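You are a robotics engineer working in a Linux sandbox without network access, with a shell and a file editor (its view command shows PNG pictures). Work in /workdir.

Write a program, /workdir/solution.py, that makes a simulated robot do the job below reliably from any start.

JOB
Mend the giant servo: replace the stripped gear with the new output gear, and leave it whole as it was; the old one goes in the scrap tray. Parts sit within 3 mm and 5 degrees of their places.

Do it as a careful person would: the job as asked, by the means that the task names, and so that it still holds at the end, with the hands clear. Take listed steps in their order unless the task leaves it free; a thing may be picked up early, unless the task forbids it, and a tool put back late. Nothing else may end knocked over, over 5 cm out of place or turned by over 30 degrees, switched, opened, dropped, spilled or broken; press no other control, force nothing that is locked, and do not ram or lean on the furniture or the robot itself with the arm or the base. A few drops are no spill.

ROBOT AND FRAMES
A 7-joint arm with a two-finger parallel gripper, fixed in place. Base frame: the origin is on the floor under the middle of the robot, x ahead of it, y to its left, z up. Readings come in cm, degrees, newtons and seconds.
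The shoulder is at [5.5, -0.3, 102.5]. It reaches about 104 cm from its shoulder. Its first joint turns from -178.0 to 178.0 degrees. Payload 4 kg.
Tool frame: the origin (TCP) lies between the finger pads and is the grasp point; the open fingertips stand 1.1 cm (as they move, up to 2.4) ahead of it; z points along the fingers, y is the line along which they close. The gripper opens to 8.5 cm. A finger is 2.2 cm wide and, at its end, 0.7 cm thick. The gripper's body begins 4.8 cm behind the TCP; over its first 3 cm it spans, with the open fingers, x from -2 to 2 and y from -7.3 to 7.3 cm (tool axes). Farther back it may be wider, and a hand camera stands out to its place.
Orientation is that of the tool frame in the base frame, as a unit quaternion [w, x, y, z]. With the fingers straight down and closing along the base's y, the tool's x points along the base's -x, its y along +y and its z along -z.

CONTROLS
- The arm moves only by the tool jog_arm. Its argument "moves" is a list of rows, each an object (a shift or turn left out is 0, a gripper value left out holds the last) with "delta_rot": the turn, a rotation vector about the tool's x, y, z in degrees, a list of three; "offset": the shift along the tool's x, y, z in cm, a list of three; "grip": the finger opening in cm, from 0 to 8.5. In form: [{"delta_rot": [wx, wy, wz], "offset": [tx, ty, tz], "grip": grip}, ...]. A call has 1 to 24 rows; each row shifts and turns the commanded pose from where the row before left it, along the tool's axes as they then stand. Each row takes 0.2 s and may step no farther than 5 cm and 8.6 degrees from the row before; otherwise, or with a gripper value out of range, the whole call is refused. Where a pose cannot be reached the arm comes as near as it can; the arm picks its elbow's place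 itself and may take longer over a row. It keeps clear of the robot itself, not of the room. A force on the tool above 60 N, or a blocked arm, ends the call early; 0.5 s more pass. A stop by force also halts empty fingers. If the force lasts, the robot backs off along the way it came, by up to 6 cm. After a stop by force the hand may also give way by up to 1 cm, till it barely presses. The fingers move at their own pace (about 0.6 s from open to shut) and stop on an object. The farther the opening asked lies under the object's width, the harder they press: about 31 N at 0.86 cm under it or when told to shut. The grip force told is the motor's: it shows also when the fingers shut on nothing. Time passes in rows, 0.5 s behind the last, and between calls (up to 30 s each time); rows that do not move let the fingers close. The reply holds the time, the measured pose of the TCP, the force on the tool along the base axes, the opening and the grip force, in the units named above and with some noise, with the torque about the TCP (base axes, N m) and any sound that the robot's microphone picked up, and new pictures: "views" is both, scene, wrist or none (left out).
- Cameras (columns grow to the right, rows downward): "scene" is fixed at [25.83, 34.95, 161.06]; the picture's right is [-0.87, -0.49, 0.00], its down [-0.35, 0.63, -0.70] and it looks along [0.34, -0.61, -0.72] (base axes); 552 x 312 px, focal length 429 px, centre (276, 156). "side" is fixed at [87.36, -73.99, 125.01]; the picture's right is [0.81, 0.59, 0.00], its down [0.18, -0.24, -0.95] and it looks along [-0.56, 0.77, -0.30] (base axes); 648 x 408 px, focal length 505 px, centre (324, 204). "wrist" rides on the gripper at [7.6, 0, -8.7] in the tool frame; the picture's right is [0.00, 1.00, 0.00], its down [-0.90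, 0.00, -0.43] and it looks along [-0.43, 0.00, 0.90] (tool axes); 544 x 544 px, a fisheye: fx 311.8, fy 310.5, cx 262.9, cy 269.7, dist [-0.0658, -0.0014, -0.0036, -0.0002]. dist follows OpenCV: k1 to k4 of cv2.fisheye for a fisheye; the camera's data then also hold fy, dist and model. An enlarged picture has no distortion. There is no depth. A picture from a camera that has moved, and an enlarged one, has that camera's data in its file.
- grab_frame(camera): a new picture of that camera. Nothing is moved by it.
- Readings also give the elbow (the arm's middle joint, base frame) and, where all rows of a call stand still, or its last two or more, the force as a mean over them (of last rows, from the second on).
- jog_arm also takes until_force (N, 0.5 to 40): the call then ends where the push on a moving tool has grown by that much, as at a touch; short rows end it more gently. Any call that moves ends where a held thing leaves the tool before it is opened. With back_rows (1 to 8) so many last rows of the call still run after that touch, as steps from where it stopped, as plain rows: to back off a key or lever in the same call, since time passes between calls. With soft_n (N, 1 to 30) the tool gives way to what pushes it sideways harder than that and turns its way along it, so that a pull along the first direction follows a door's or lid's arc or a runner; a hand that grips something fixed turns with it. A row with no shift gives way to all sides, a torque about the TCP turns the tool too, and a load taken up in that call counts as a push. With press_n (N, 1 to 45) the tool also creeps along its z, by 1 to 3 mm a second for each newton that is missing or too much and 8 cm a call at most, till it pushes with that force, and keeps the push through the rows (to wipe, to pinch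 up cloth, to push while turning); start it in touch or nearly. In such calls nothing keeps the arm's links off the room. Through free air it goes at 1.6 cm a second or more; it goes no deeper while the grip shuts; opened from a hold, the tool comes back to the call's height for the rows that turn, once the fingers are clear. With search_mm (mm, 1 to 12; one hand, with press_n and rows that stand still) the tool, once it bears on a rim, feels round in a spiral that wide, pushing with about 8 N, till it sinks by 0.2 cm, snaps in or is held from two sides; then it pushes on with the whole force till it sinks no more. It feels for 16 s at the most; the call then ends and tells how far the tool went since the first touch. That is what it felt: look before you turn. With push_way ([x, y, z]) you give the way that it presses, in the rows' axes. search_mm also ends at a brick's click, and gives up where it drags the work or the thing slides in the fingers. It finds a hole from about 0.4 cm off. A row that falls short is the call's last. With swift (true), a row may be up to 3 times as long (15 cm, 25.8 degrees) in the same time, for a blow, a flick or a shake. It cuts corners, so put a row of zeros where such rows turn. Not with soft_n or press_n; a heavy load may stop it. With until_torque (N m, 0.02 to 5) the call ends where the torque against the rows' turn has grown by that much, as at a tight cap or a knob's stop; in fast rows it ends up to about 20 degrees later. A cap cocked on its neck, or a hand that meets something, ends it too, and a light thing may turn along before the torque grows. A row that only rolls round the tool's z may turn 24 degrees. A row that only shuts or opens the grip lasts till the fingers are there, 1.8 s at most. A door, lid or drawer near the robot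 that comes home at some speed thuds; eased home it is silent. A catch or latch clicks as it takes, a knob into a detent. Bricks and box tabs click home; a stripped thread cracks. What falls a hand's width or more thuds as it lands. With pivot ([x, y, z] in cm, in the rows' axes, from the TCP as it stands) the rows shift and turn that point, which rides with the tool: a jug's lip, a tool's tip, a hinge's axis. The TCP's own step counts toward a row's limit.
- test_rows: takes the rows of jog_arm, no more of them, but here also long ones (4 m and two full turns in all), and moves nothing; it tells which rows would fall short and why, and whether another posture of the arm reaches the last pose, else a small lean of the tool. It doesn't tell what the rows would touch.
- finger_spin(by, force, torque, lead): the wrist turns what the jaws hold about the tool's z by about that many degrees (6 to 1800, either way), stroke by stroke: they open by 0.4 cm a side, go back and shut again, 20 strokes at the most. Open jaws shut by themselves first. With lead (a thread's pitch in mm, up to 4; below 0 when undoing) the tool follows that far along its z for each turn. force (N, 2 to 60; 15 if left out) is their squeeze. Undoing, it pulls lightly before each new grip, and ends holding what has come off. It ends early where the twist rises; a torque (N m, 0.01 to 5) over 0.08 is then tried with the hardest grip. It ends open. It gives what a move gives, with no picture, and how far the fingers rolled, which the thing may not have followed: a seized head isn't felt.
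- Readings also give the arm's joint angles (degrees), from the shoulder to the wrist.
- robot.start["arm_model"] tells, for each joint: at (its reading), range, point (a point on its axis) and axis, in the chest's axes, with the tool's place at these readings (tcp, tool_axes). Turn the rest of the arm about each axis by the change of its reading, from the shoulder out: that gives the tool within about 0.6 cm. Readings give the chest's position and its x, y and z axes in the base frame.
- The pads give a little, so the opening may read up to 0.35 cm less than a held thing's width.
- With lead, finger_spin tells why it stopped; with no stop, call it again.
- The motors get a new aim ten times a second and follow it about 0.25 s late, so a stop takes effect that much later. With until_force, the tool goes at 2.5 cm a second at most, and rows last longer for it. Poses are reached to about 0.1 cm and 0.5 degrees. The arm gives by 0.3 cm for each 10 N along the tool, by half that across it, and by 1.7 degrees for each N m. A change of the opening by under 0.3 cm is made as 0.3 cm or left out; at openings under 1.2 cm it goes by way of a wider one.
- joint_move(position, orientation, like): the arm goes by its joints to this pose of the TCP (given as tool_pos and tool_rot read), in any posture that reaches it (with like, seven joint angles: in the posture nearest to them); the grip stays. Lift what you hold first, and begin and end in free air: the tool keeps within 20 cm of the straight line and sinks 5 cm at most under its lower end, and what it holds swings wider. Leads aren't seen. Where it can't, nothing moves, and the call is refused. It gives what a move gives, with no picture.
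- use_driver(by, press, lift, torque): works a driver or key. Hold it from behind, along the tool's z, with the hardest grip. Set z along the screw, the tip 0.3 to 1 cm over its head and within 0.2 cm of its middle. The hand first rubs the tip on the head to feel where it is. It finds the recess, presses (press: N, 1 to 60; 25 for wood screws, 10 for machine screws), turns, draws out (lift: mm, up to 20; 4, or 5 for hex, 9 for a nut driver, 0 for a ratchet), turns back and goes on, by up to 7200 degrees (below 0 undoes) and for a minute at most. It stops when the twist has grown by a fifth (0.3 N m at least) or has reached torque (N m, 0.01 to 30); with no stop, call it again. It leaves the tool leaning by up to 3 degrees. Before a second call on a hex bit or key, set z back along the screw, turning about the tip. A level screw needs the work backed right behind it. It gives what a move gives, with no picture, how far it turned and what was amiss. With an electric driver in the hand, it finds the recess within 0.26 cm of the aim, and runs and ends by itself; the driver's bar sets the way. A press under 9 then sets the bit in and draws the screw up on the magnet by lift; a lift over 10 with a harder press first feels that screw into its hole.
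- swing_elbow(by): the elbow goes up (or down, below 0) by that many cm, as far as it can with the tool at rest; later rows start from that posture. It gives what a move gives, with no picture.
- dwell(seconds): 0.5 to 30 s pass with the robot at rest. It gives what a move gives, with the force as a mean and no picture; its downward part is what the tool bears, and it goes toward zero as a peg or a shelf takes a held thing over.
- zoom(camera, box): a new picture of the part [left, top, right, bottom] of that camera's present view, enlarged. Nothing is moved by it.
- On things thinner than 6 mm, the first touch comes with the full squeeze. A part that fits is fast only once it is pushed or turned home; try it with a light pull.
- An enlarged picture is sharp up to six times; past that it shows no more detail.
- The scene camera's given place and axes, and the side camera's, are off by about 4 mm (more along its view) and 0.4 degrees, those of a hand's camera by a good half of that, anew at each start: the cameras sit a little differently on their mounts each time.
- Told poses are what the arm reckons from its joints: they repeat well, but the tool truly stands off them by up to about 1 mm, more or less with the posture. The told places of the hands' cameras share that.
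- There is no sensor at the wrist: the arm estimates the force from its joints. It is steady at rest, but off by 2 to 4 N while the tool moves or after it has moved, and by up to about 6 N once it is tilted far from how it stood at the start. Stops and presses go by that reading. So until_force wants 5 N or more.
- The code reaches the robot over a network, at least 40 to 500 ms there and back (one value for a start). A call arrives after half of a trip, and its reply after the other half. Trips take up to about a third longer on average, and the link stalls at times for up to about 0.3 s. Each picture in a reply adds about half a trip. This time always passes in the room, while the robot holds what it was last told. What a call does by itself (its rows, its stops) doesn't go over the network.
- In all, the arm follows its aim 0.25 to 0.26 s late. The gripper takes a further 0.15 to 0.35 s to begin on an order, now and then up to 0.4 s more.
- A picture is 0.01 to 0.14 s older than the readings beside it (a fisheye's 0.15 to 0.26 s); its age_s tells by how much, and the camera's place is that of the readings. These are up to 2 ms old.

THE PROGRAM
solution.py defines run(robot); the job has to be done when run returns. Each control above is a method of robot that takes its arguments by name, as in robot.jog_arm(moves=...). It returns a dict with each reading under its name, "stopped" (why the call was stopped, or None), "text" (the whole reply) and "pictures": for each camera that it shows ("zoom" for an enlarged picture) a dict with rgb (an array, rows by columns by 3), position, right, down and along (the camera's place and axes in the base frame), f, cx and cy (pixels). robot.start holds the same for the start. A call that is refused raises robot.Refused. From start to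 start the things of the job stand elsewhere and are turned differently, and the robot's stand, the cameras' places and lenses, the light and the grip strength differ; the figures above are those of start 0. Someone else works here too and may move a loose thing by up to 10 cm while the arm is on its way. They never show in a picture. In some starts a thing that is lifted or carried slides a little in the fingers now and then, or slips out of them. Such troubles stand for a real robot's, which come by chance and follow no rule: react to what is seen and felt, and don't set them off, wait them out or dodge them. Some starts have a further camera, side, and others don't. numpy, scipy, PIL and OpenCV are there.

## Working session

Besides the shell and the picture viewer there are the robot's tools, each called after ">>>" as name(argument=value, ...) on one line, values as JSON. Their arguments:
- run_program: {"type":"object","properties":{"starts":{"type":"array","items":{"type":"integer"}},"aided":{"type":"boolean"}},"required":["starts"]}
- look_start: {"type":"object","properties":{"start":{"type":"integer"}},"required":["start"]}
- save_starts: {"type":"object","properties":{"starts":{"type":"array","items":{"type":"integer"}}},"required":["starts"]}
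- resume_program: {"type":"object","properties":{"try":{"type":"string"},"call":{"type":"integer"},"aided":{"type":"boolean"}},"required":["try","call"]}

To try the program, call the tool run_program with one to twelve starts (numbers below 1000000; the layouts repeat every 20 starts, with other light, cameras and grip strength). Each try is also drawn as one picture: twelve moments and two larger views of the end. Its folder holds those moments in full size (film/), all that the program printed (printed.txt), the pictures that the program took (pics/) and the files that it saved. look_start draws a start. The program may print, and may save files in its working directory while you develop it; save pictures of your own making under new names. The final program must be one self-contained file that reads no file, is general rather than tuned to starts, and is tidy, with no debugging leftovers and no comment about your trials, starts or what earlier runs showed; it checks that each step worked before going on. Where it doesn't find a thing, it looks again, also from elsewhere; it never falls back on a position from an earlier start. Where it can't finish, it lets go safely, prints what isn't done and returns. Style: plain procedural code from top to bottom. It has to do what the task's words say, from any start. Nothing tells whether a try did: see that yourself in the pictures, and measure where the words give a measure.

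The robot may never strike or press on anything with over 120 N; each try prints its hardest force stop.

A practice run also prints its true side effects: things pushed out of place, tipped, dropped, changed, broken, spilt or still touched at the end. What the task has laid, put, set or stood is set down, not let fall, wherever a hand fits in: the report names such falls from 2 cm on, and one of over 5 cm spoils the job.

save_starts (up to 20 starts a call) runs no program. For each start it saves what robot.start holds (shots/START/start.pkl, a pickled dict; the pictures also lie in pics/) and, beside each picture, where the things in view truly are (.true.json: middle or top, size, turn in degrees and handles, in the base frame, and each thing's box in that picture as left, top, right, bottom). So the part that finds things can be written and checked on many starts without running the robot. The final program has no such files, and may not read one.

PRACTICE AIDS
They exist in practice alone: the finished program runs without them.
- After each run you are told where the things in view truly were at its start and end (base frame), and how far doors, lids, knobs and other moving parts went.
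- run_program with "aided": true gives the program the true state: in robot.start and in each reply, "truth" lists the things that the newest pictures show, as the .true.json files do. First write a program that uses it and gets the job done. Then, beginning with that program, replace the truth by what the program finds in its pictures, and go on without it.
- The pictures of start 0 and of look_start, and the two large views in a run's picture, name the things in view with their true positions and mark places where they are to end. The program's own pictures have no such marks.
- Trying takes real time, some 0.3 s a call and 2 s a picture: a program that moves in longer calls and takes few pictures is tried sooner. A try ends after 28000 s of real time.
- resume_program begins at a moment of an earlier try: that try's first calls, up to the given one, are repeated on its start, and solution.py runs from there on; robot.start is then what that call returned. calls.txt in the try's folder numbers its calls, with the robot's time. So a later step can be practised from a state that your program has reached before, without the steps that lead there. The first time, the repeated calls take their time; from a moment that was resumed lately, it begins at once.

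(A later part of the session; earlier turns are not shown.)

```bash
cd /workdir && cat src/50_motion.py src/60_looking.py
```

```text
# ---------------------------------------------------------------- moving the arm

DOWN = np.diag([1.0, -1.0, -1.0])
STILL = {"offset": [0, 0, 0]}
TRAVEL_HEIGHT, HOVER = 14.5, 4.5


def tool_pose(job):
    w, x, y, z = job["reading"]["tool_rot"]
    return pose(job["reading"]["tool_pos"], Rotation.from_quat([x, y, z, w]).as_matrix())


def bearing(job, point):
    return heading(point - job["shoulder"])


def posture(job, T):
    """What a pose asks of the arm with its elbow up: its stretch, the lean of its upper arm, its wrist's roll, bend and turn."""
    upper, fore, hand = job["links"]
    wrist = backed(T, hand)[:3, 3] - job["shoulder"]
    stretch, side = norm(wrist), unit(np.cross(UP, wrist))
    sag = np.arccos(np.clip((stretch ** 2 + fore ** 2 - upper ** 2) / (2 * stretch * fore), -1, 1))
    forearm = turn(side, np.degrees(sag)) @ unit(wrist) * fore
    lean, hinge = heading([(wrist - forearm)[2], (wrist - forearm) @ np.cross(side, UP)]), np.cross(forearm, T[:3, 2])
    return stretch, lean, between(hinge, side), between(forearm, T[:3, 2]), heading([-hinge @ T[:3, 1], hinge @ T[:3, 0]])


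def within_reach(job, T):
    stretch, lean, roll, bend, _ = posture(job, T)
    return 30 < stretch < sum(job["links"][:2]) - 1.2 and lean > 8 and roll < 100 and 20 < bend < 113


def aimed(job, point, R, distance=0.0):
    """The tool pointing at a point from a distance, turned as R but leaning as far as the arm's reach demands."""
    axis = unit(np.cross(point - job["shoulder"], UP))
    for lean in sorted(range(-30, 60, 2), key=abs):
        T = backed(pose(point, turn(axis, lean) @ R), distance)
        if within_reach(job, T):
            return T
    return backed(pose(point, R), distance)


def lose(job):
    """Note that the held thing has left the fingers, and where."""
    job["lost"].add(job["held"])
    job["at"][job["held"]] = tool_pose(job) @ job["in_hand"]
    job["held"] = None


def jog(job, rows, **options):
    """Run rows, note what they did to the held thing, and tell whether they ran to their end."""
    for first in range(0, len(rows), 24):
        reply = job["reading"] = job["robot"].jog_arm(moves=rows[first:first + 24], **options)
        job["clicked"] |= any(line.startswith("heard") and ("snap" in line or "click" in line)
                              for line in reply["text"].splitlines())
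        if job["held"] and "left the tool" in (reply["stopped"] or ""):
            job["reading"] = job["robot"].dwell(seconds=1.0)
        if job["held"] and job["reading"]["finger_gap"] < 0.5 * job["width"]:
            lose(job)
            return False
        if reply["stopped"]:
            return False
    return True


def path(job, T, step):
    """Poses along the straight way to T, turning the way round that keeps the last joint in its range."""
    P = tool_pose(job)
    joint = job["reading"]["joint angles"][6]
    swing = wrap(heading(T[:3, 1]) - heading(P[:3, 1]))
    needed = (wrap(bearing(job, T[:3, 3]) - bearing(job, P[:3, 3]))
              + posture(job, T)[-1] - joint - wrap(posture(job, P)[-1] - joint))
    swing += 360 * round((needed - swing) / 360)
    tilt = np.r_[0, 0, 0, rotvec((turn("z", swing) @ P[:3, :3]).T @ T[:3, :3])]
    shift = T[:3, 3] - P[:3, 3]
    n = int(max(1, np.ceil(norm(shift) / step), np.ceil((abs(swing) + norm(tilt)) / 7)))
    return [pose(P[:3, 3] + k * shift, turn("z", k * swing) @ P[:3, :3]) @ twist(k * tilt) for k in np.linspace(0, 1, n + 1)]


def follow(job, poses, **options):
    """Go from the first pose, where the tool is, through the others, and come to rest."""
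    rows = []
    for A, B in zip(poses, poses[1:]):
        n = int(np.max(apart(A, B) / np.array([4.5, 8]))) + 1
        spin = np.r_[0, 0, 0, rotvec(A[:3, :3].T @ B[:3, :3]) / n]
        rows += [{"offset": ((B - A)[:3, 3] @ (A @ twist(i * spin))[:3, :3] / n).tolist(), "delta_rot": spin[3:].tolist()}
                 for i in range(n)]
    return jog(job, rows + [STILL] * 2, **options)


def move(job, T, step=4.0, **options):
    return follow(job, path(job, T, step), **options)


def touch(job, T):
    """Go slowly toward a pose and tell whether something was met on the way."""
    return not move(job, T, 0.22, until_force=6)


def set_fingers(job, opening):
    opening = float(min(opening, 8.5))
    if abs(job["reading"]["finger_gap"] - opening) > 0.15:
        jog(job, [{"grip": opening}, STILL])


def untwist(job, T):
    """If the upper arm leans backward or the elbow stands out sideways, go to a pose in free air in a better posture."""
    _, lean, swivel = job["reading"]["joint angles"][:3]
    if lean < 0 or abs(swivel) > 50:
        x, y, z, w = Rotation.from_matrix(T[:3, :3]).as_quat()
        like = [bearing(job, T[:3, 3]), 30, 0, 50, 0, 100, posture(job, T)[-1]]
        try:
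            job["reading"] = job["robot"].joint_move(position=T[:3, 3].tolist(), orientation=[w, x, y, z], like=like)
        except job["robot"].Refused:
            job["reading"] = job["robot"].swing_elbow(by=20)


def travel(job, T, opening=None):
    """Go to a pose over the things on the bench, with the fingers set on the way, and tell whether it was reached."""
    P = tool_pose(job)
    if norm((T - P)[:2, 3]) > 1.5 or apart(P, T)[1] > 12:
        way = path(job, T, 2.5 if job["held"] else 4.0)
        levels = carrying_levels(job, way) if job["held"] else [max(X[2, 3], job["bench"] + TRAVEL_HEIGHT) for X in way]
        if not follow(job, [P] + [aimed(job, np.r_[X[:2, 3], z], X[:3, :3]) for X, z in zip(way, levels)]):
            return False
    if opening is not None:
        set_fingers(job, opening)
    if np.any(apart(tool_pose(job), T) > np.array([0.3, 2])) and not move(job, T, 0.5, until_force=12):
        return False
    return np.all(apart(tool_pose(job), T) < np.array([1.5, 5]))
# ---------------------------------------------------------------- looking with the hand's camera

PAD_GIVE = 0.2


def servo_shape(job, omit=None):
    """The servo with the parts that are on it, in its own frame."""
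    return joined([(BASE, pose())] + [(THINGS[name]["shape"], job["seats"][name]) for name in sorted(job["mounted"] - {omit})])


def camera_at(job, T):
    return T @ job["mount"] @ job["camera_fix"]


def look(job, point=None, half=0.0, at=None):
    """A picture of what lies within half of a point, or the whole view, for measuring the thing named by at."""
    tool = tool_pose(job)
    if point is None:
        pic = dict(job["robot"].grab_frame(camera="wrist")["pictures"]["wrist"])
    else:
        Q = apply(inv(camera_at(job, tool)), point)
        size = np.array(job["lens"]["rgb"].shape[1::-1])
        r = np.clip(1.1 * job["lens"]["f"] * np.arctan(half / norm(Q)), 40, size.min() / 2)
        centre = np.clip(project(job["lens"], Q), r, size - r)
        frame = [int(v) for v in (*(centre - r), *(centre + r))]
        pic = dict(job["robot"].zoom(camera="wrist", box=frame)["pictures"]["zoom"])
    solids = placed(hand_solids(job["reading"]["finger_gap"] - PAD_GIVE), tool)
    if job["held"] not in (None, at):
        solids += solids_of(job["held"], tool @ job["in_hand"])
    if at != "servo":
        solids += surroundings(job, at)["solids"]
    pic["camera"], pic["wood"] = told_camera(pic) @ job["camera_fix"], job["wood"]
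    pic["blockers"] = placed(solids, inv(pic["camera"]))
    return pic


def survey(job):
    """Take the whole view, and note where it shows bare bench and where it shows anything else."""
    pic = look(job)
    wood, shown = top_view(pic, job["grid"], "wood")
    job["clutter"][shown] = wood[shown] < 0.5
    job["once_bare"] |= ~job["clutter"]
    return pic


def in_tray(job, point):
    return "tray" in job["at"] and np.abs(apply(inv(job["at"]["tray"]), point)[:2]).max() < 3.2


def resting_places(job, name):
    """The map's grid, lifted to where the middle of a thing would be if it lay on what is known to be there."""
    tops = [footprint(job, [solid]) * (solid[1][:, 2].max() - job["bench"]) for solid in surroundings(job, name)["solids"]]
    return job["grid"] + (np.max(tops, axis=0) * (name != "tray") + middle_of(THINGS[name]["shape"])[2])[..., None] * UP


def note(job, name, X):
    """Keep the pose at which a thing was seen, of its like-looking turns the one nearest to how it was."""
    former = job["at"].get(name, X)[:3, 0]
    job["at"][name] = max(around(X, rz=range(0, 360, THINGS[name]["period"])), key=lambda Y: Y[:3, 0] @ former)
    job["lost"].discard(name)


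def miss(job, name):
    job["lost"].add(name)
    job["mounted"].discard(name)


def examine(job, name):
    """Look closely whether a thing is where it should be. Notes and returns its pose, or notes it as lost."""
    thing, X = THINGS[name], job["at"][name]
    pic = look(job, centre_of(name, X), thing["radius"] + 2, name)
    Y, score = recognise_tray([pic], centre_of(name, X)) if name == "tray" else track(pic, name, X)
    unmoved = norm(centre_of(name, Y) - centre_of(name, X)) < 0.5 and between(Y[:3, 2], X[:3, 2]) < 15
    if score < thing["sure"] - 0.22 * unmoved:
        miss(job, name)
        return None
    note(job, name, Y)
    return job["at"][name]


def overview(job, point, turned=0, distance=30):
    """A pose from which the hand's camera sees the bench round a point."""
    return aimed(job, point, turn("z", bearing(job, point) + turned) @ DOWN, distance)


def look_round(job, point, distance, half=None, at=None):
    """Pictures from three sides of a point: of what lies within half of it, or else whole views."""
    pics = []
    for turned in np.array([100, 0, -100]) * np.copysign(1, job["reading"]["joint angles"][6]):
        view = overview(job, point, turned, distance)
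        travel(job, view, None if job["held"] else 8.5)
        if distance > 25:
            untwist(job, view)
        pics.append(look(job, point, half, at) if half else survey(job))
    return pics


def odds_of(job, name, near):
    """For each cell of the map, how likely a thing last seen near a point is to lie there."""
    distance = norm((job["grid"] - near)[..., :2], axis=2)
    if name in job["at"]:
        odds = ramp(-distance, -24, -4) * (0.5 + 0.5 * cv2.blur(job["once_bare"].astype(np.float32), (9, 9)))
    else:
        odds = ramp(-distance, -36, -10)
    for other in loose_things(job, name):
        if THINGS[other]["tint"] == THINGS[name]["tint"]:
            odds *= 1 - 0.7 * cv2.dilate(footprint(job, solids_of(other, job["at"][other])), np.ones((5, 5)))
    return odds


def find(job, name):
    """Search for a thing round where it was last, then from elsewhere, and look at each likely place from all sides."""
    thing, near = THINGS[name], np.r_[job["at"].get(name, job["servo"])[:2, 3], job["bench"]]
    miss(job, name)
    for attempt, (x, y) in enumerate([(0, 0), (-7, 0), (7, 0), (0, 7), (0, -7)]):
        wide = look_round(job, near + job["servo"][:3, :3] @ [x, y, 0], 15 if job["held"] else 28)
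        fits = []
        for place in likely_places(wide, name, resting_places(job, name), odds_of(job, name, near))[:3 + attempt]:
            if name == "tray":
                fits.append(recognise_tray(wide, place))
            else:
                fits.append(recognise(look_round(job, place, 14 + attempt, thing["radius"] + 2.5, name), name, place))
            if fits[-1][1] > thing["sure"]:
                break
        X, score = max(fits, key=lambda fit: fit[1], default=(None, 0))
        if score > thing["sure"] - 0.1 - 0.04 * attempt:
            return note(job, name, X)
    raise RuntimeError(f"the {name} is nowhere to be seen")


def check_servo(job):
    """The servo's pose as the camera sees it from here, which cancels the arm's own small errors."""
    pic = look(job, apply(job["servo"], [0, -1, 3]), 8, "servo")
    X, share = settle([pic], servo_shape(job), [job["servo"]], [0.15, 0.15, 0.1, 0.15, 0.15, 0.3], 0.2)[0]
    return X if share > 0.45 else job["servo"]


def check_grip(job):
    """Measure how the held thing sits in the fingers and tell whether it was seen there."""
    name, tool = job["held"], tool_pose(job)
    thing, X = THINGS[name], tool @ job["in_hand"]
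    X, share = in_fingers(look(job, centre_of(name, X), thing["radius"] + 0.8, name), name, X, tool)
    if share < 0.4:
        return False
    H = inv(tool) @ X
    if name in ("arm", "cover") and abs(H[1, 1]) > 0.99:
        # Flat pads hold flat sides square, which the picture shows less surely than the top face.
        top = pose([0, 0, 2 * middle_of(thing["shape"])[2]])
        H = H @ top @ pose(R=turn("x", np.degrees(np.arctan(H[1, 2] / H[1, 1])))) @ inv(top)
    job["in_hand"] = H
    return True


def fit_servo(job, X):
    """A close picture of the closed servo, its pose there if it stands within a centimetre of X, and the share found."""
    pic, shape = look(job, apply(X, [0, -1, 4]), 8.5, "servo"), servo_shape(job)
    steps = np.arange(-1.2, 1.3, 0.3)
    guesses = likeliest([pic], shape, around(X, x=steps, y=steps, z=[-0.6, 0, 0.6], rz=[-3, 0, 3]), 0.3, 6)
    return (pic, *settle([pic], shape, guesses, [0.4, 0.4, 0.6, 0.5, 0.5, 3], 0.3)[0])


def locate_servo(job):
    """Find the servo in the fixed cameras' pictures, or else by looking about, and then from above."""
    found = [search_servo(dict(pic, camera=told_camera(pic)), job["bench"]) for pic in job["robot"].start["pictures"].values()]
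    places = [X[:3, 3] for X, score in sorted(found, key=lambda f: -f[1]) if score > 0.04]
    places += [np.r_[(job["shoulder"] + turn("z", a) @ [56, 0, 0])[:2], job["bench"]] for a in (0, -25, -50, 25, 50)]
    for place in places:
        untwist(job, overview(job, place))
        travel(job, overview(job, place))
        pic = look(job, at="servo")
        X, score = search_servo(pic, job["bench"])
        if score > 0.15:
            _, X, share = fit_servo(job, X)
            if share > 0.45:
                job["servo"], job["wood"] = levelled(X), wood_colour(pic, X)
                job["grid"] = level_grid(np.r_[X[:2, 3], job["bench"]], 36, MAP_STEP)
                job["clutter"] = np.ones(job["grid"].shape[:2], bool)
                job["once_bare"] = ~job["clutter"]
                return
    raise RuntimeError("the servo is nowhere to be seen")


def calibrate(job):
    """Fit the servo's pose and the camera's true seat on the hand to views from three sides and one touch."""
    centre = apply(job["servo"], [0, 0, 4])
    pics, seen = [], []
    for turned in (70, -70, 0):
        travel(job, overview(job, centre, turned, 15))
        pic, X, share = fit_servo(job, job["servo"])
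        if share > 0.45:
            pics.append(pic)
            seen.append(inv(pic["camera"]) @ X)
    if len(pics) < 2:
        raise RuntimeError("the servo could not be measured")
    marks = patch((-4, 4), (-3, 3), (1, 9), (2, 2, 2))
    spread = np.array([0.4, 0.4, 0.4, 0.3, 0.3, 0.3, 2, 2, 2, 0.1, 0.1, 3])

    def misfit(x):
        views = [inv(pic["camera"] @ twist(x[:6])) @ job["servo"] @ twist(x[6:]) for pic in pics]
        return np.r_[np.ravel([apply(A, marks) - apply(B, marks) for A, B in zip(views, seen)]) / 0.1, x / spread]

    servo = levelled(job["servo"] @ twist(least_squares(misfit, np.zeros(12)).x[6:]))
    contact = pose(apply(servo, [-1.8, 0, COVER_TOP + fingertips(0)]), turn("z", bearing(job, centre)) @ DOWN)
    set_fingers(job, 0)
    if not (travel(job, raised(contact, 1.8)) and touch(job, raised(contact, -1.5))):
        raise RuntimeError("the servo's cover was not felt where it was seen")
    job["servo"], spread[8] = raised(servo, tool_pose(job)[2, 3] - contact[2, 3]), 0.01
    move(job, raised(tool_pose(job), 4))
    x = least_squares(misfit, np.zeros(12)).x
    job["camera_fix"], job["servo"] = twist(x[:6]), levelled(job["servo"] @ twist(x[6:]))
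    job["bench"] = job["grid"][..., 2] = job["servo"][2, 3]
```

```bash
cd /workdir && cat src/70_planning.py src/80_handling.py
```

```text
# ---------------------------------------------------------------- planning grips, places and ways

MAP_STEP = 0.25
LOW_THINGS, SMALL_THINGS, BULKY_THINGS = 3.5, 5.0, 13.0


def loose_things(job, omit):
    return sorted(set(job["at"]) - job["mounted"] - job["lost"] - {omit, job["held"]})


def surroundings(job, omit):
    """All that is known to stand on the bench, but for one thing."""
    return joined([(servo_shape(job, omit), job["servo"])]
                  + [(THINGS[name]["shape"], job["at"][name]) for name in loose_things(job, omit)])


def footprint(job, solids):
    return shadow(solids, job["servo"][:3, 3] + 1e4 * UP, job["grid"])


def bulky(clutter):
    return cv2.morphologyEx(clutter, cv2.MORPH_OPEN, np.ones((int(7 / MAP_STEP),) * 2))


def obstacles(job, omit):
    """The surroundings, with a map of how high the other, unknown things on the bench are taken to be."""
    known = cv2.dilate(footprint(job, surroundings(job, None)["solids"]), np.ones((9, 9)))
    unknown = cv2.medianBlur((job["clutter"] & (known == 0)).astype(np.uint8), 3)
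    scene = surroundings(job, omit)
    scene["marks"] = np.vstack([scene["edges"][:, :3], corners_of(scene["solids"])])
    scene["skyline"] = np.maximum(SMALL_THINGS * unknown, BULKY_THINGS * bulky(unknown)).astype(np.float32)
    return scene


def room_for(solids, T, scene):
    """How far solids that ride on the tool stay from the known things."""
    return min(clearance(apply(T, corners_of(solids)), scene["solids"]), clearance(apply(inv(T), scene["marks"]), solids))


def heights(job, solids, T, scene):
    """How high the corners of solids on the tool are over the bench, and how high the unknown things under them."""
    points = apply(T, corners_of(solids)) - job["grid"][0, 0]
    return points[:, 2], sample(scene["skyline"], points[None, :, :2] / MAP_STEP)[0]


def carrying_levels(job, way):
    """Heights of the tool along a way that keep the held thing low but clear of everything."""
    scene, levels = obstacles(job, job["held"]), []
    solids = hand_solids(job["width"]) + CAMERA_AND_WRIST + solids_of(job["held"], job["in_hand"])
    for X in way:
        own, others = heights(job, solids, X, scene)
        X = raised(X, max((np.maximum(others, LOW_THINGS) - own).max(), min(way[0][2, 3], way[-1][2, 3]) - X[2, 3]))
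        while room_for(solids, X, scene) < 1.2:
            X = raised(X, 0.5)
        levels.append(X[2, 3])
    levels[0], levels[-1] = max(levels[0], way[0][2, 3]), max(levels[-1], way[-1][2, 3])
    spacing = np.arange(len(way))
    levels = (levels - 2.0 * np.maximum(abs(spacing - spacing[:, None]) - 1, 0)).max(1)
    return np.minimum(np.maximum.accumulate(levels), np.maximum.accumulate(levels[::-1])[::-1])


def cheapest(options, cost):
    """Of (price, option) pairs, the least sum of price and further cost, and its option (None if all cost infinity)."""
    least, choice = np.inf, None
    for price, option in sorted(options, key=lambda pair: pair[0]):
        if price >= least:
            break
        total = price + cost(option)
        if total < least:
            least, choice = total, option
    return least, choice


def hand_cost(job, T, opening, scene):
    """How awkward it is to bring the hand to a pose along its fingers; infinite where it cannot be done."""
    wrist = abs(posture(job, T)[-1])
    if wrist > 160 or not all(within_reach(job, X) for X in (T, backed(T, HOVER), raised(T, 3))):
        return np.inf
    hand = hand_solids(opening) + CAMERA_AND_WRIST
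    own, others = heights(job, hand, T, scene)
    if own.min() < 0.1 or heights(job, CAMERA_AND_WRIST, T, scene)[0].min() < 2.5:
        return np.inf
    room = min(room_for(hand, X, scene) for X in (T, backed(T, 2)))
    if room < 0.1:
        return np.inf
    overlap = 0.15 * np.maximum(np.minimum(others, SMALL_THINGS) - own, 0) + 0.02 * np.maximum(others - own, 0)
    return 3 * ramp(-room, -1, -0.1) + (wrist / 120) ** 2 + overlap.sum()


def upright_grips(name):
    """Priced ways to take a thing that stands about upright: the tool's pose in its frame, and its width there."""
    thing, is_round = THINGS[name], "gear" in name
    x, z = thing["tips"]
    stances = [(0, 0)] + [(lean, -0.5 * np.sign(lean) * is_round) for lean in (-22, -11, 11, 22)]
    stances += [(0, -0.45), (0, 0.45)] * is_round
    options = []
    for spin, (lean, shift) in product(range(0, 360, 15 if is_round else 180), stances):
        tips = pose([x + shift, 0, z + 1.1 * np.sin(np.radians(abs(lean)))], turn("y", lean) @ DOWN)
        G = pose(R=turn("z", spin)) @ backed(tips, fingertips(thing["width"]))
        options.append((abs(lean) / 5 + 2 * abs(shift), (G, thing["width"])))
    return options


def side_grips(name, X):
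    """Priced ways to take a thing that lies any way up, the hand leaning toward its top as far as may be."""
    options, own = [], THINGS[name]["shape"]["edges"][:, :3]
    for z, spin, width in THINGS[name]["sides"]:
        across = X[:3, :3] @ turn("z", spin)[:, 1]
        if abs(across[2]) > (0.05 if "gear" in name else 0.5):
            continue
        fingers = hand_solids(width + 0.3)
        for lean, depth, shift in product(range(-60, 61, 6), (0.9, 0.6, 0.35, 0.1), (0, -0.35, 0.35, -0.7, 0.7)):
            along = turn(across, lean) @ unit(across * across[2] - UP)
            tips = pose(apply(X, z * UP), np.c_[np.cross(across, along), across, along]) @ pose([shift, 0, depth])
            G = inv(X) @ backed(tips, fingertips(width))
            corners = apply(tips, [[1.12, 0, 0], [-1.12, 0, 0]])
            if corners[:, 2].min() > underside(name, X) + 0.12 and clearance(apply(inv(G), own), fingers) > 0.05:
                options.append((between(-along, X[:3, 2]) / 8 + abs(shift) + 4 * (0.9 - depth) ** 2, (G, width)))
    return options


def plan_seat(job, name, H, opening, scene):
    """The seat on the servo of a part held as H, spun as suits the hand if it is a gear; or None."""
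    seats = around(job["seats"][name], rz=range(0, 360, 10) if "gear" in name else [0])
    return cheapest([(0, seat) for seat in seats], lambda seat: hand_cost(job, job["servo"] @ seat @ inv(H), opening, scene))[1]


def plan_grip(job, name):
    """The best grip on a thing as it lies, unlike those that failed: the tool's pose in its frame, width and opening."""
    X, scene, tool = job["at"][name], obstacles(job, name), tool_pose(job)
    marks = corners_of(solids_of(name, raised(X, 0.1)))

    def cost(grip):
        G, width, opening = grip
        T = X @ G
        awkward = hand_cost(job, T, opening, scene)
        if awkward == np.inf:
            return awkward
        awkward += 4 * sum(shift < 1.5 and angle < 25 for shift, angle in (apart(T, bad) for bad in job["failed"]))
        awkward += 4 * np.mean(~in_sight(marks, camera_at(job, backed(T, HOVER))[:3, 3], scene["solids"]))
        if "gear" not in name and tilt_of(X) < 45 and plan_seat(job, name, inv(G), width + 1.2, scene) is None:
            awkward += 5
        return awkward + apart(T, tool)[1] / 200 + between(-T[:3, 2], UP) / 60

    def best(options):
        return cheapest([(price + extra, (G, width, min(width + play, 8.5))) for price, (G, width) in options
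                         for play, extra in ((2.0, 0), (0.9, 3))], cost)[1]

    return (best(upright_grips(name)) if tilt_of(X) < 45 else None) or best(side_grips(name, X))


def plan_release(job, spots):
    """The tool's pose that stands the held thing on one of the priced spots as near to upright as may be, and the spot."""
    name, H, tool = job["held"], job["in_hand"], tool_pose(job)
    scene, fingers = obstacles(job, name), corners_of(hand_solids(job["width"]))
    options = []
    for tilt, yaw in product(range(-180, 180, 5), range(0, 360, 15)):
        T = pose(R=turn("z", heading(job["servo"][:3, 0]) + yaw) @ H[:3, :3].T @ turn("y", tilt))
        if T[2, 2] < -0.48:
            low = underside(name, T @ H)
            fall = max(0.0, low - apply(T, fingers)[:, 2].min() + 0.15)
            T[:3, 3] = -np.r_[centre_of(name, T @ H)[:2], low - fall]
            price = abs(tilt) / 4 + 2 * fall + apart(T, tool)[1] / 90
            options += [(price + extra, (pose(spot) @ T, spot)) for extra, spot in spots]
    return cheapest(options, lambda option: hand_cost(job, option[0], job["width"] + 1.2, scene))[1]


def room_in(clutter):
    """How far each cell of the map is from the nearest clutter."""
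    return cv2.distanceTransform(np.pad(1 - clutter, 1), cv2.DIST_L2, 5)[1:-1, 1:-1] * MAP_STEP


def free_spots(job):
    """Priced bare spots for the held thing: best are roomy ones near the servo, in easy reach, far from bulky things."""
    name, grid = job["held"], job["grid"]
    clutter = cv2.medianBlur(job["clutter"].astype(np.uint8), 3)
    room = room_in(clutter)
    for other in loose_things(job, name):
        distance = norm((grid - centre_of(other, job["at"][other]))[..., :2], axis=2)
        room = np.minimum(room, distance - max(THINGS[other]["radius"], 3.5))
    reach = norm((grid - job["shoulder"])[..., :2], axis=2)
    price = (norm((grid - job["servo"][:3, 3])[..., :2], axis=2) / 6 + 2 * np.maximum(5.5 - room, 0)
             + np.maximum(11 - room_in(bulky(clutter)), 0) + np.maximum(abs(reach - 52) - 10, 0))
    price[room < max(THINGS[name]["radius"] + 0.3, 3)] = np.inf
    spots = []
    while len(spots) < 8 and np.isfinite(price.min()):
        spots.append((price.min(), grid.reshape(-1, 3)[price.argmin()]))
        price[norm(grid - spots[-1][1], axis=2) < 4] = np.inf
    return spots
# ---------------------------------------------------------------- taking and putting

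def open_and_withdraw(job, opening):
    """Let go, and draw the hand back along its fingers."""
    if job["held"]:
        job["at"][job["held"]] = tool_pose(job) @ job["in_hand"]
    job["held"] = None
    set_fingers(job, opening)
    move(job, backed(tool_pose(job), HOVER), 1.5)


def approach(job, name):
    """Bring the open hand over a thing and see it again from there. Returns the grip for it, or None."""
    for _ in range(4):
        if name in job["lost"]:
            find(job, name)
        X, grip = job["at"][name], plan_grip(job, name)
        if grip is None:
            job["lost"].add(name)
            return None
        G, _, opening = grip
        Y = examine(job, name) if travel(job, backed(X @ G, HOVER), opening) else None
        if Y is None:
            job["failed"].append(X @ G)
        elif np.all(apart(X, Y) < np.array([0.8, 10])):
            return grip
    return None


def pick_up(job, name):
    """One attempt to take a thing up, off the shaft or the bench; tells whether it is in the hand."""
    grip = approach(job, name)
    if grip is None:
        return False
    X, (G, width, opening) = job["at"][name], grip
    if move(job, backed(X @ G, 3), 2.0) and move(job, X @ G, 0.5, until_force=8):
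        set_fingers(job, 0)
    if abs(job["reading"]["finger_gap"] - width) < 0.3:
        tool = tool_pose(job)
        job.update(held=name, width=width, in_hand=inv(tool) @ X)
        job["mounted"].discard(name)
        on_servo = underside(name, X) > job["bench"] + 4
        free = raised(tool, max(job["bench"] + SHAFT_TOP + 0.8 - underside(name, X), 1.5)) if on_servo else backed(tool, 2.5)
        if move(job, free, 0.5, until_force=30):
            return True
        job["lost"].add(name)
    if job["held"] or name not in job["lost"]:
        job["failed"].append(X @ G)
    open_and_withdraw(job, opening)
    return False


def put_down(job, spots):
    """Stand the held thing on one of the priced spots by feel, and tell whether it stands there."""
    for height in (3.0, 1.2):
        plan = plan_release(job, spots)
        if plan is None:
            return False
        T, spot = plan
        spots = [(0, spot)]
        if not travel(job, raised(T, height)):
            break
        if height > 2:
            check_grip(job)
    else:
        touch(job, raised(T, -1))
        if job["held"] and tool_pose(job)[2, 3] < T[2, 3] + 0.6:
            open_and_withdraw(job, job["width"] + 1.2)
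            return True
    if job["held"]:
        job["clutter"] |= norm((job["grid"] - spot)[..., :2], axis=2) < 2
        move(job, raised(tool_pose(job), 3), 1.5)
    return False


def set_aside(job):
    """Stand the held thing on a free spot of the bench, and tell whether it got there."""
    for _ in range(5):
        if put_down(job, free_spots(job)):
            return True
        if job["held"]:
            travel(job, overview(job, job["servo"][:3, 3], 0, 20))
        if not job["held"]:
            return False
        survey(job)
    raise RuntimeError(f"there is no room for the {job['held']}")


def line_up(job, seat, rise):
    """Bring the held part right over its seat by sight. Returns the tool's pose for the seat, or None."""
    for _ in range(2):
        if not check_grip(job):
            return None
        T = check_servo(job) @ seat @ inv(job["in_hand"])
        off = apart(tool_pose(job), raised(T, rise))
        for _ in range(3):
            if not move(job, raised(T, rise), 1.0):
                return None
            if norm((T - tool_pose(job))[:2, 3]) < 0.04:
                break
        if off[0] < 0.15 and off[1] < 1.5:
            break
    return T


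def put_on(job):
    """Lower the held part over the shaft and let go of it there; tells whether it went on."""
    name, opening = job["held"], job["width"] + 1.2
    seat = plan_seat(job, name, job["in_hand"], opening, obstacles(job, name))
    if seat is None:
        return False
    clear = SHAFT_TOP + 0.5 - seat[2, 3]
    if not travel(job, raised(job["servo"] @ seat @ inv(job["in_hand"]), clear + 1.2)):
        return False
    for nudge in ((0, 0), (0, 0), (0.09, 0), (-0.09, 0), (0, 0.09), (0, -0.09)):
        T = line_up(job, pose([*nudge, 0]) @ seat, clear - THINGS[name]["mouth"])
        if T is None:
            break
        touch(job, raised(T, -0.4))
        if not job["held"]:
            break
        if tool_pose(job)[2, 3] - T[2, 3] < 0.55:
            open_and_withdraw(job, opening)
            job["mounted"].add(name)
            return True
        if not move(job, raised(T, clear - THINGS[name]["mouth"]), 0.5):
            break
    if job["held"]:
        move(job, raised(tool_pose(job), clear), 1.0)
    return False


def misfit_of(job, name):
    """How far a part stands beside and above its seat, and how far it is turned; None if it is not seen there."""
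    seat = check_servo(job) @ job["seats"][name]
    X = examine(job, name)
    if X is None:
        return None
    top = [0, 0, 2 * middle_of(THINGS[name]["shape"])[2]]
    shift = apply(X, top) - apply(seat, top)
    period = THINGS[name]["period"]
    yaw = 0.0 if "gear" in name else (heading(X[:3, 0]) - heading(seat[:3, 0]) + period / 2) % period - period / 2
    return np.array([norm(shift[:2]), shift[2], abs(yaw), tilt_of(X)])


def press_home(job, name):
    """Press a part that rests on its seat with the fingertips, harder and harder, and tell whether it clicked."""
    gap = 1.3 if name == "cover" else 0.0
    top = job["servo"] @ job["seats"][name] @ pose([0, 0, 2 * middle_of(THINGS[name]["shape"])[2] + fingertips(gap)])
    T = min((top @ pose(R=turn("z", spin) @ DOWN) for spin in (0, 180)), key=lambda T: apart(T, tool_pose(job))[1])
    job["clicked"] = False
    if travel(job, raised(T, 1.5), gap) and touch(job, raised(T, -0.6)) and tool_pose(job)[2, 3] < T[2, 3] + 0.5:
        for force in range(14, 40, 4):
            if not job["clicked"]:
                jog(job, [STILL] * 6, press_n=force)
    move(job, raised(T, 1), 0.5)
    move(job, raised(T, 3), 1.0)
    set_fingers(job, THINGS[name]["width"] + 2)
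    return job["clicked"]
```

```bash
cd /workdir && cat src/90_job.py; cat dev/wrap.py dev/drop.py dev/lg.py dev/build.sh dev/sum.py dev/ed.py
```

```text
# ---------------------------------------------------------------- the job

ATTEMPTS = 14


def take_stock(job):
    """Find and measure the servo, note how its arm stands, and find the new gear and the tray."""
    locate_servo(job)
    calibrate(job)
    for name in job["mounted"]:
        job["at"][name] = job["servo"] @ job["seats"][name]
    set_fingers(job, 8.5)
    arm = examine(job, "arm")
    if arm is not None:
        job["seats"]["arm"][:3, :3] = levelled(inv(job["servo"]) @ arm)[:3, :3]
    find(job, "tray")
    find(job, "new gear")


def take_off(job, name):
    for _ in range(ATTEMPTS):
        if pick_up(job, name) and set_aside(job):
            return
        if name in job["lost"]:
            find(job, name)
            X = job["at"][name]
            if underside(name, X) < job["bench"] + 0.3 and norm(centre_of(name, X) - job["at"]["new gear"][:3, 3]) > 8:
                return
    raise RuntimeError(f"the {name} did not come off")


def check_tray(job):
    """See where the tray stands, and tell whether that is where it was."""
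    before = job["at"]["tray"]
    if examine(job, "tray") is None:
        find(job, "tray")
    return apart(before, job["at"]["tray"])[0] < 1


def lies_in_tray(job, name):
    """Look whether a thing lies in the tray."""
    check_tray(job)
    if name in job["lost"] or examine(job, name) is None:
        find(job, name)
    return in_tray(job, centre_of(name, job["at"][name]))


def scrap(job, name):
    """Stand a thing in the tray, and see that it is there."""
    for _ in range(ATTEMPTS):
        if job["held"] or pick_up(job, name):
            above = aimed(job, apply(job["at"]["tray"], [0, 0, 8]), levelled(tool_pose(job))[:3, :3] @ DOWN)
            if travel(job, above) and check_tray(job) and job["held"]:
                put_down(job, [(0, apply(job["at"]["tray"], TRAY_FLOOR * UP))])
        if not job["held"] and lies_in_tray(job, name):
            return
    raise RuntimeError(f"the {name} did not get into the tray")


def keep_in_tray(job, name):
    travel(job, overview(job, job["at"]["tray"][:3, 3], 0, 14))
    if not lies_in_tray(job, name):
        scrap(job, name)


def fit(job, name):
    """Put a part on the servo, see that it sits right, and press it home if it is of the kind that clicks."""
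    for _ in range(ATTEMPTS):
        if not pick_up(job, name):
            continue
        if not (tilt_of(job["at"][name]) < 45 and check_grip(job) and put_on(job)):
            if job["held"]:
                set_aside(job)
            miss(job, name)
            continue
        misfit = misfit_of(job, name)
        if misfit is None or np.any(misfit > [0.25, 0.5, 3, 7]):
            continue
        if "gear" not in name:
            if not press_home(job, name):
                continue
            misfit = misfit_of(job, name)
        if misfit is not None and np.all(misfit < [0.2, 0.25, 3.5, 7]):
            return
    raise RuntimeError(f"the {name} did not go home")


def clear_away(job):
    """Put down what the hand still holds and lift the hand clear."""
    if job["held"]:
        try:
            set_aside(job)
        except RuntimeError:
            touch(job, pose([*tool_pose(job)[:2, 3], job["bench"]], tool_pose(job)[:3, :3]))
            open_and_withdraw(job, job["width"] + 1.2)
    tool = tool_pose(job)
    move(job, aimed(job, np.r_[tool[:2, 3], max(tool[2, 3], job["bench"] + 22)], tool[:3, :3]))


def new_job(robot):
    """All that the program knows, as it stands at the start."""
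    start, arm = robot.start, robot.start["arm_model"]
    joints = np.array([arm["point"][1], arm["point"][3], arm["point"][5], arm["tcp"]])
    gear_seat = pose([SHAFT, 0, 6.3])
    job = dict(
        robot=robot, reading=start, lens=start["pictures"]["wrist"], camera_fix=pose(), wood=None,
        shoulder=np.array(start["chest position"]) + [*arm["point"][0][:2], joints[0, 2]],
        links=norm(np.diff(joints, axis=0), axis=1), bench=86.0,
        seats={"old gear": gear_seat, "new gear": gear_seat, "cover": pose([0, 0, 5]), "arm": pose([SHAFT, 0, 8.1], turn("z", 90))},
        mounted={"old gear", "cover", "arm"}, at={}, lost=set(), failed=[], held=None, clicked=False)
    job["mount"] = inv(tool_pose(job)) @ told_camera(job["lens"])
    return job


def run(robot):
    job = new_job(robot)
    steps = [("find the parts", take_stock),
             ("take the arm off", take_off, "arm"),
             ("take the cover off", take_off, "cover"),
             ("put the stripped gear in the scrap tray", scrap, "old gear"),
             ("fit the new gear", fit, "new gear"),
             ("put the cover back", fit, "cover"),
             ("put the arm back", fit, "arm"),
             ("see that the stripped gear is still in the tray", keep_in_tray, "old gear")]
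    for done, (_, step, *part) in enumerate(steps):
        try:
            job["failed"] = []
            step(job, *part)
        except (RuntimeError, robot.Refused) as trouble:
            print(f"Stopped, because {trouble}. Not done: {', '.join(step[0] for step in steps[done:])}.")
            break
    else:
        print("The servo is mended and closed, and the stripped gear is in the scrap tray.")
    clear_away(job)


# ======== development wrapper (never part of the final file)
import pickle as _pk, time as _tm, traceback as _tb
_J = []
_N, _P, _S = [], [], dict(depth=0, truth={}, last=None)
_NAMES = {"new gear": "output gear", "old gear": "stripped gear", "arm": "output arm", "cover": "gear cover", "tray": "scrap tray"}
def _say(*a): _N.append("  " * _S["depth"] + " ".join(str(x) for x in a))
def _r(v, n=2): return np.round(np.asarray(v, float), n).tolist()
def _px(X): return f"{_r(X[:3, 3])} h{heading(X[:3, 0]):.1f} t{tilt_of(X):.1f}"
def _tr(name, X):
    a = _S["truth"].get(_NAMES[name])
    if not a: return ""
    return f" TRUE d{_r(centre_of(name, X) - a['centre'])} dyaw{wrap(heading(X[:3, 0]) - a['yaw'] - (90 if name == 'arm' else 0)):.0f} tilt{a['tilt']}"
class _Robot:
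    def __init__(s, r): s.r, s.start, s.Refused, s.n = r, r.start, r.Refused, 0
    def __getattr__(s, k):
        def call(**kw):
            r = getattr(s.r, k)(**kw); s.n += 1
            if "pictures" in r and r["pictures"] and "truth" in r:
                _S["truth"] = {**_S["truth"], **{a["name"]: a for a in r["truth"] if "centre" in a}}
            if "joint angles" in r and s.n > 1: _J.append(r["joint angles"])
            if k in ("joint_move", "swing_elbow") and s.n > 1: _say("UNTWIST", k, r["joint angles"])
            if k == "jog_arm":
                ex = [l[:150] for l in r["text"].split("\n") if not l.startswith(("t:", "tool_", "ft_force", "wrist_t", "finger_gap", "grip_force", "joint", "elbow", "chest", "mean", "stopped in", "truth"))]
                if ex or r["stopped"] or "press_n" in kw:
                    st = r["stopped"] or ""
                    _say(f"#{s.n} t{r['t']}", r["tool_pos"], "F", r["ft_force"], "gap", r["finger_gap"], kw.get("press_n", ""), "TOUCH" if "as much as was asked" in st else st[:200], ex or "")
            return r
        return call
def _hook(name, after=None, before=None):
    f = globals()[name]
    def g(*a, **k):
        if before:
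            _say(before(*a, **k)); _S["depth"] += 1
        try: out = f(*a, **k)
        finally:
            if before: _S["depth"] -= 1
        if after:
            m = after(out, *a, **k)
            if m: _say(m)
        return out
    globals()[name] = g
def _keep(pic, job, point=None, half=0, at=None):
    _P.append(dict({k: v for k, v in pic.items() if k != "rgb"}, jpg=cv2.imencode(".jpg", pic["rgb"][:, :, ::-1], [1, 96])[1], at=at, tool=tool_pose(job), truth=_S["truth"], fits=[], call=job["robot"].n,
                   gap=job["reading"]["finger_gap"], known=dict(job["at"])))
def _fit(out, pics, shape, *a):
    if _P: _P[-1]["fits"].append((out[0][0], out[0][1]))
def _best(): return f"p{len(_P) - 1} share " + (f"{_P[-1]['fits'][0][1]:.2f}/{_P[-1]['fits'][-1][1]:.2f}" if _P[-1]["fits"] else "-")
def _track(out, pic, name, X): _S["rec"] = out; _P[-1]["fits"].append(out); _P[-1]["guess"] = X; _S["filled"] = filled([pic], name, out[0])
def _tray(out, pics, centre): _S["rec"] = out; _P[-1]["fits"].append(out); return f"tray {out[1]:.2f} {_px(out[0])}" + _tr("tray", out[0]) if len(pics) > 1 else None
def _rec(out, pics, name, centre):
    _P[-1]["guess"] = centre
    for p in _P[-3:]: p["fits"].append(out)
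    return f"recognise {name} p{len(_P) - 1} score {out[1]:.2f} fill {filled(pics, name, out[0]):.2f} from {_r(centre - centre_of(name, out[0]), 1)} S{_r(apply(inv(_S['job']['servo']), centre_of(name, out[0])), 1)} t{tilt_of(out[0]):.0f}" + _tr(name, out[0])
_hook("recognise", _rec); _hook("track", _track); _hook("recognise_tray", _tray); _hook("in_fingers", lambda out, *a: _P[-1].update(guess=a[2:]) or _P[-1]["fits"].append(out))
_hook("look", _keep); _hook("settle", _fit)
_hook("examine", lambda Y, job, name: f"examine {name} {_best()} fill {_S.pop('filled', -1):.2f} " + (f"NONE {_px(_S['rec'][0])}" + _tr(name, _S['rec'][0]) if Y is None else _px(Y) + _tr(name, Y)))
_hook("check_grip", lambda ok, job: f"grip {ok} {_best()} H {_r(job['in_hand'][:3, 3])} z{_r(job['in_hand'][:3, 2])}" + _tr(job["held"], tool_pose(job) @ job["in_hand"]))
_hook("check_servo", lambda X, job: f"servo {_best()} shaft {_r(apply(X, [SHAFT, 0, 9]) - apply(job['servo'], [SHAFT, 0, 9]))}")
_hook("fit_servo", lambda o, job, X: f"fit_servo {_best()} {_px(o[1])}")
_hook("calibrate", lambda o, job: f"calibrated {_px(job['servo'])} fix {_r(job['camera_fix'][:3, 3])} {_r(rotvec(job['camera_fix'][:3, :3]))}")
_hook("misfit_of", lambda o, job, name: f"misfit {name} {None if o is None else _r(o)}")
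_hook("plan_grip", lambda o, job, name, *a: "plan_grip None" if o is None else f"plan_grip {name} w{o[1]} o{o[2]:.1f} tilt {tilt_of(job['at'][name]):.0f} lean {tilt_of(job['at'][name] @ o[0] @ pose(R=DOWN)):.0f} post {_r(posture(job, job['at'][name] @ o[0]), 0)}")
_hook("plan_release", lambda o, job, spots: "plan_release None" if o is None else f"plan_release S{_r(apply(inv(job['servo']), o[1]), 1)} z {o[0][2, 3]:.2f} tilt {tilt_of(o[0] @ job['in_hand']):.0f} lean {tilt_of(o[0] @ pose(R=DOWN)):.0f}")
_hook("line_up", lambda T, job, *a: "line_up " + ("None" if T is None else f"T {_r(T[:3, 3])} off {_r((tool_pose(job) - T)[:2, 3])}"))
_hook("lose", lambda o, job: f"LOST {job['lost']} at S{_r(apply(inv(job['servo']), job['reading']['tool_pos']), 1)} t{job['reading']['t']}")
_hook("travel", lambda ok, job, T, *a: None if ok or job["lost"] & {_S.get("was")} else f"TRAVEL FAILED {_r(apart(tool_pose(job), T))} joints {job['reading']['joint angles']} post {_r(posture(job, T), 0)}")
for _n in ("find", "pick_up", "set_aside", "put_on", "press_home", "take_off", "scrap", "fit"):
    _hook(_n, (lambda n: lambda out, *a: None if out in (None, True) else f"-> {n} {out}")(_n), (lambda n: lambda job, *a: f"{n} {' '.join(a)} #{job['robot'].n} t{job['reading']['t']}")(_n))
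_new_job = new_job
def new_job(robot):
    _S["job"] = _new_job(robot); return _S["job"]
_run = run
def run(robot):
    t0 = _tm.process_time()
    try: _run(_Robot(robot))
    except Exception: _say(_tb.format_exc()); print(_tb.format_exc()[-600:])
    finally:
        job = _S["job"]
        _say("cpu", round(_tm.process_time() - t0), "t", job["reading"]["t"], "pics", len(_P), "calls", job["robot"].n, "j2min", np.min(_J, 0)[1], "j3max", np.abs(_J).max(0)[2], "j6max", np.abs(_J).max(0)[5])
        open("notes.txt", "w").write("\n".join(_N) + "\n")
        _pk.dump(dict(pics=_P, job={k: v for k, v in job.items() if k not in ("robot", "reading", "lens")}), open("log.pkl", "wb"))


# ======== development only: let go of held things at random moments, to exercise the recovery
import random as _rnd
_R = _rnd.Random(_tm.time()); _D = dict(n={})
_follow0 = follow
def follow(job, poses, **options):
    name = job["held"]
    if name and len(poses) > 6 and not options and _D["n"].get(name, 0) < DROPS.get(name, 0) and _R.random() < 0.6 and apart(poses[0], poses[-1])[0] > 6:
        _D["n"][name] = _D["n"].get(name, 0) + 1
        ks = [k for k in range(2, len(poses)) if poses[k][2, 3] > max(P[2, 3] for P in poses) - 2.5] or [len(poses) - 1]
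        k = _R.choice(ks)
        extra = poses[k] @ pose(R=turn("y", _R.uniform(-15, 15)) @ turn("x", _R.uniform(-15, 15)))
        if _follow0(job, poses[:k + 1] + [raised(extra, 1.0)]):
            _say("INJECTED DROP")
            job["robot"].jog_arm(moves=[{"grip": job["width"] + 1.0}]); jog(job, [{"grip": 0.0}, STILL])
            if job["held"]: _say("still held")
        return False
    return _follow0(job, poses, **options)
DROPS = {"arm": 2, "cover": 2, "old gear": 1, "new gear": 1}
import sys; sys.path.insert(0,'/workdir/dev')
from core import *
def loadrun(d):
    L=pickle.load(open(d+'/log.pkl','rb'))
    for p in L['pics']: p['rgb']=np.ascontiguousarray(cv2.imdecode(p['jpg'],1)[:,:,::-1])
    return L['pics'],L['job']
def shape_for(p,job):
    if p['at'] in THINGS: return THINGS[p['at']]['detail']
    return BASE
if __name__=='__main__':
    d=sys.argv[1]; P,job=loadrun(d); items=[]
    for k in sys.argv[4:]:
        if k=='map':
            items.append(('map',np.dstack([job['clutter'][::-1]*255]*3).astype(np.uint8))); continue
        raw=k.endswith('r'); p=P[int(k.rstrip('r'))]; im=p['rgb']
        if p['fits'] and not raw: im=overlay(p,shape_for(p,job),inv(p['camera'])@p['fits'][-1][0])
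        items.append((f"{k} {p['at']} "+(f"{p['fits'][-1][1]:.2f}" if p['fits'] else ''),im))
    sheet(items,'/workdir/dev/s.png',int(sys.argv[2]),int(sys.argv[3]))
def hitmap(p,shape,X,scale=2,crop=None):
    seen,pts,normal,off,st,sc=match_edges(p,shape,inv(p['camera'])@X,0.03)
    uv=pts-off[:,None]*normal
    hits=ramp(st,0.05,0.35)*(np.abs(off)<max(1.0,0.015*sc))
    im=cv2.resize((255*(p['rgb']/255.)**0.6).astype(np.uint8),None,fx=scale,fy=scale,interpolation=cv2.INTER_CUBIC)
    for q,h in zip(uv,hits): cv2.circle(im,(int((q[0]+.5)*scale),int((q[1]+.5)*scale)),2,(int(255*(1-h)),int(255*h),0),-1)
    c=uv.mean(0)*scale; r=int(np.abs(uv*scale-c).max()+25); x0,y0=max(0,int(c[0]-r)),max(0,int(c[1]-r))
    return im[y0:y0+2*r,x0:x0+2*r]
#!/bin/bash
cd /workdir
python3 - "$@" <<'P'
import glob,sys
s="\n\n".join(open(f).read() for f in sorted(glob.glob('src/*.py')))
for extra in sys.argv[1:]: s+=open(f'dev/{extra}.py').read()
open('solution.py','w').write(s); compile(s,'solution.py','exec'); print(len(s.splitlines()),'lines')
P
import sys,re,glob,json
for d in sorted(sum([glob.glob('/workdir/runs/'+a+'*') for a in sys.argv[1:]],[])):
    try: L=open(d+'/notes.txt').read().splitlines()
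    except: print(d,'no notes'); continue
    heads=[l.split()[0] for l in L if l.strip()]
    print('==',d.split('/')[-1],L[-1],{k:heads.count(k) for k in ('pick_up','find','put_on','line_up','set_aside','press_home')})
    prev=''
    for l in L:
        flag=any(k in l for k in ('NONE','LOST','FAILED','->','None','False','out of reach','Traceback','Error','stopped in','UNTWIST','recognise','INJECTED'))
        if 'left the tool' in l or ('FAILED' in l and 'LOST' in prev): flag=False
        prev=l
        m=re.search(r'share ([\d.]+)/([\d.]+)',l)
        if m and max(float(m[1]),float(m[2]))<(0.58 if 'old gear' in l or 'grip' in l else 0.65): flag=True
        m=re.search(r'TRUE d(\[.*?\])',l)
        if m and max(map(abs,json.loads(m[1])))>(0.7 if 'tray' in l else 0.25): flag=True
        m=re.search(r'misfit .* (\[.*\])',l)
        if m and any(a>b for a,b in zip(json.loads(m[1]),(0.1,0.25,1.5,3))): flag=True
        m=re.search(r'plan_grip.* lean (\d+)',l)
        if m and int(m[1])>4: flag=True
        if flag: print('  ',l.strip()[:230])
def sub(f,a,b):
    f='/workdir/src/'+f; s=open(f).read(); assert s.count(a)==1,(f,a,s.count(a)); open(f,'w').write(s.replace(a,b))
def func(f,name,new):
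    import re
    f='/workdir/src/'+f; s=open(f).read()
    m=re.search(r'^def '+name+r'\(.*?(?=^\S|\Z)',s[s.index('def '+name+'('):].replace('\ndef ','\n\x00def '),re.S|re.M)
    i=s.index('def '+name+'('); rest=s[i:]
    m=re.search(r'\n\n\n(?=\S)',rest); j=i+(m.start()+1 if m else len(rest))
    open(f,'w').write(s[:i]+new.strip('\n')+'\n'+s[j:] if new.strip() else s[:i]+s[j+2:])
```

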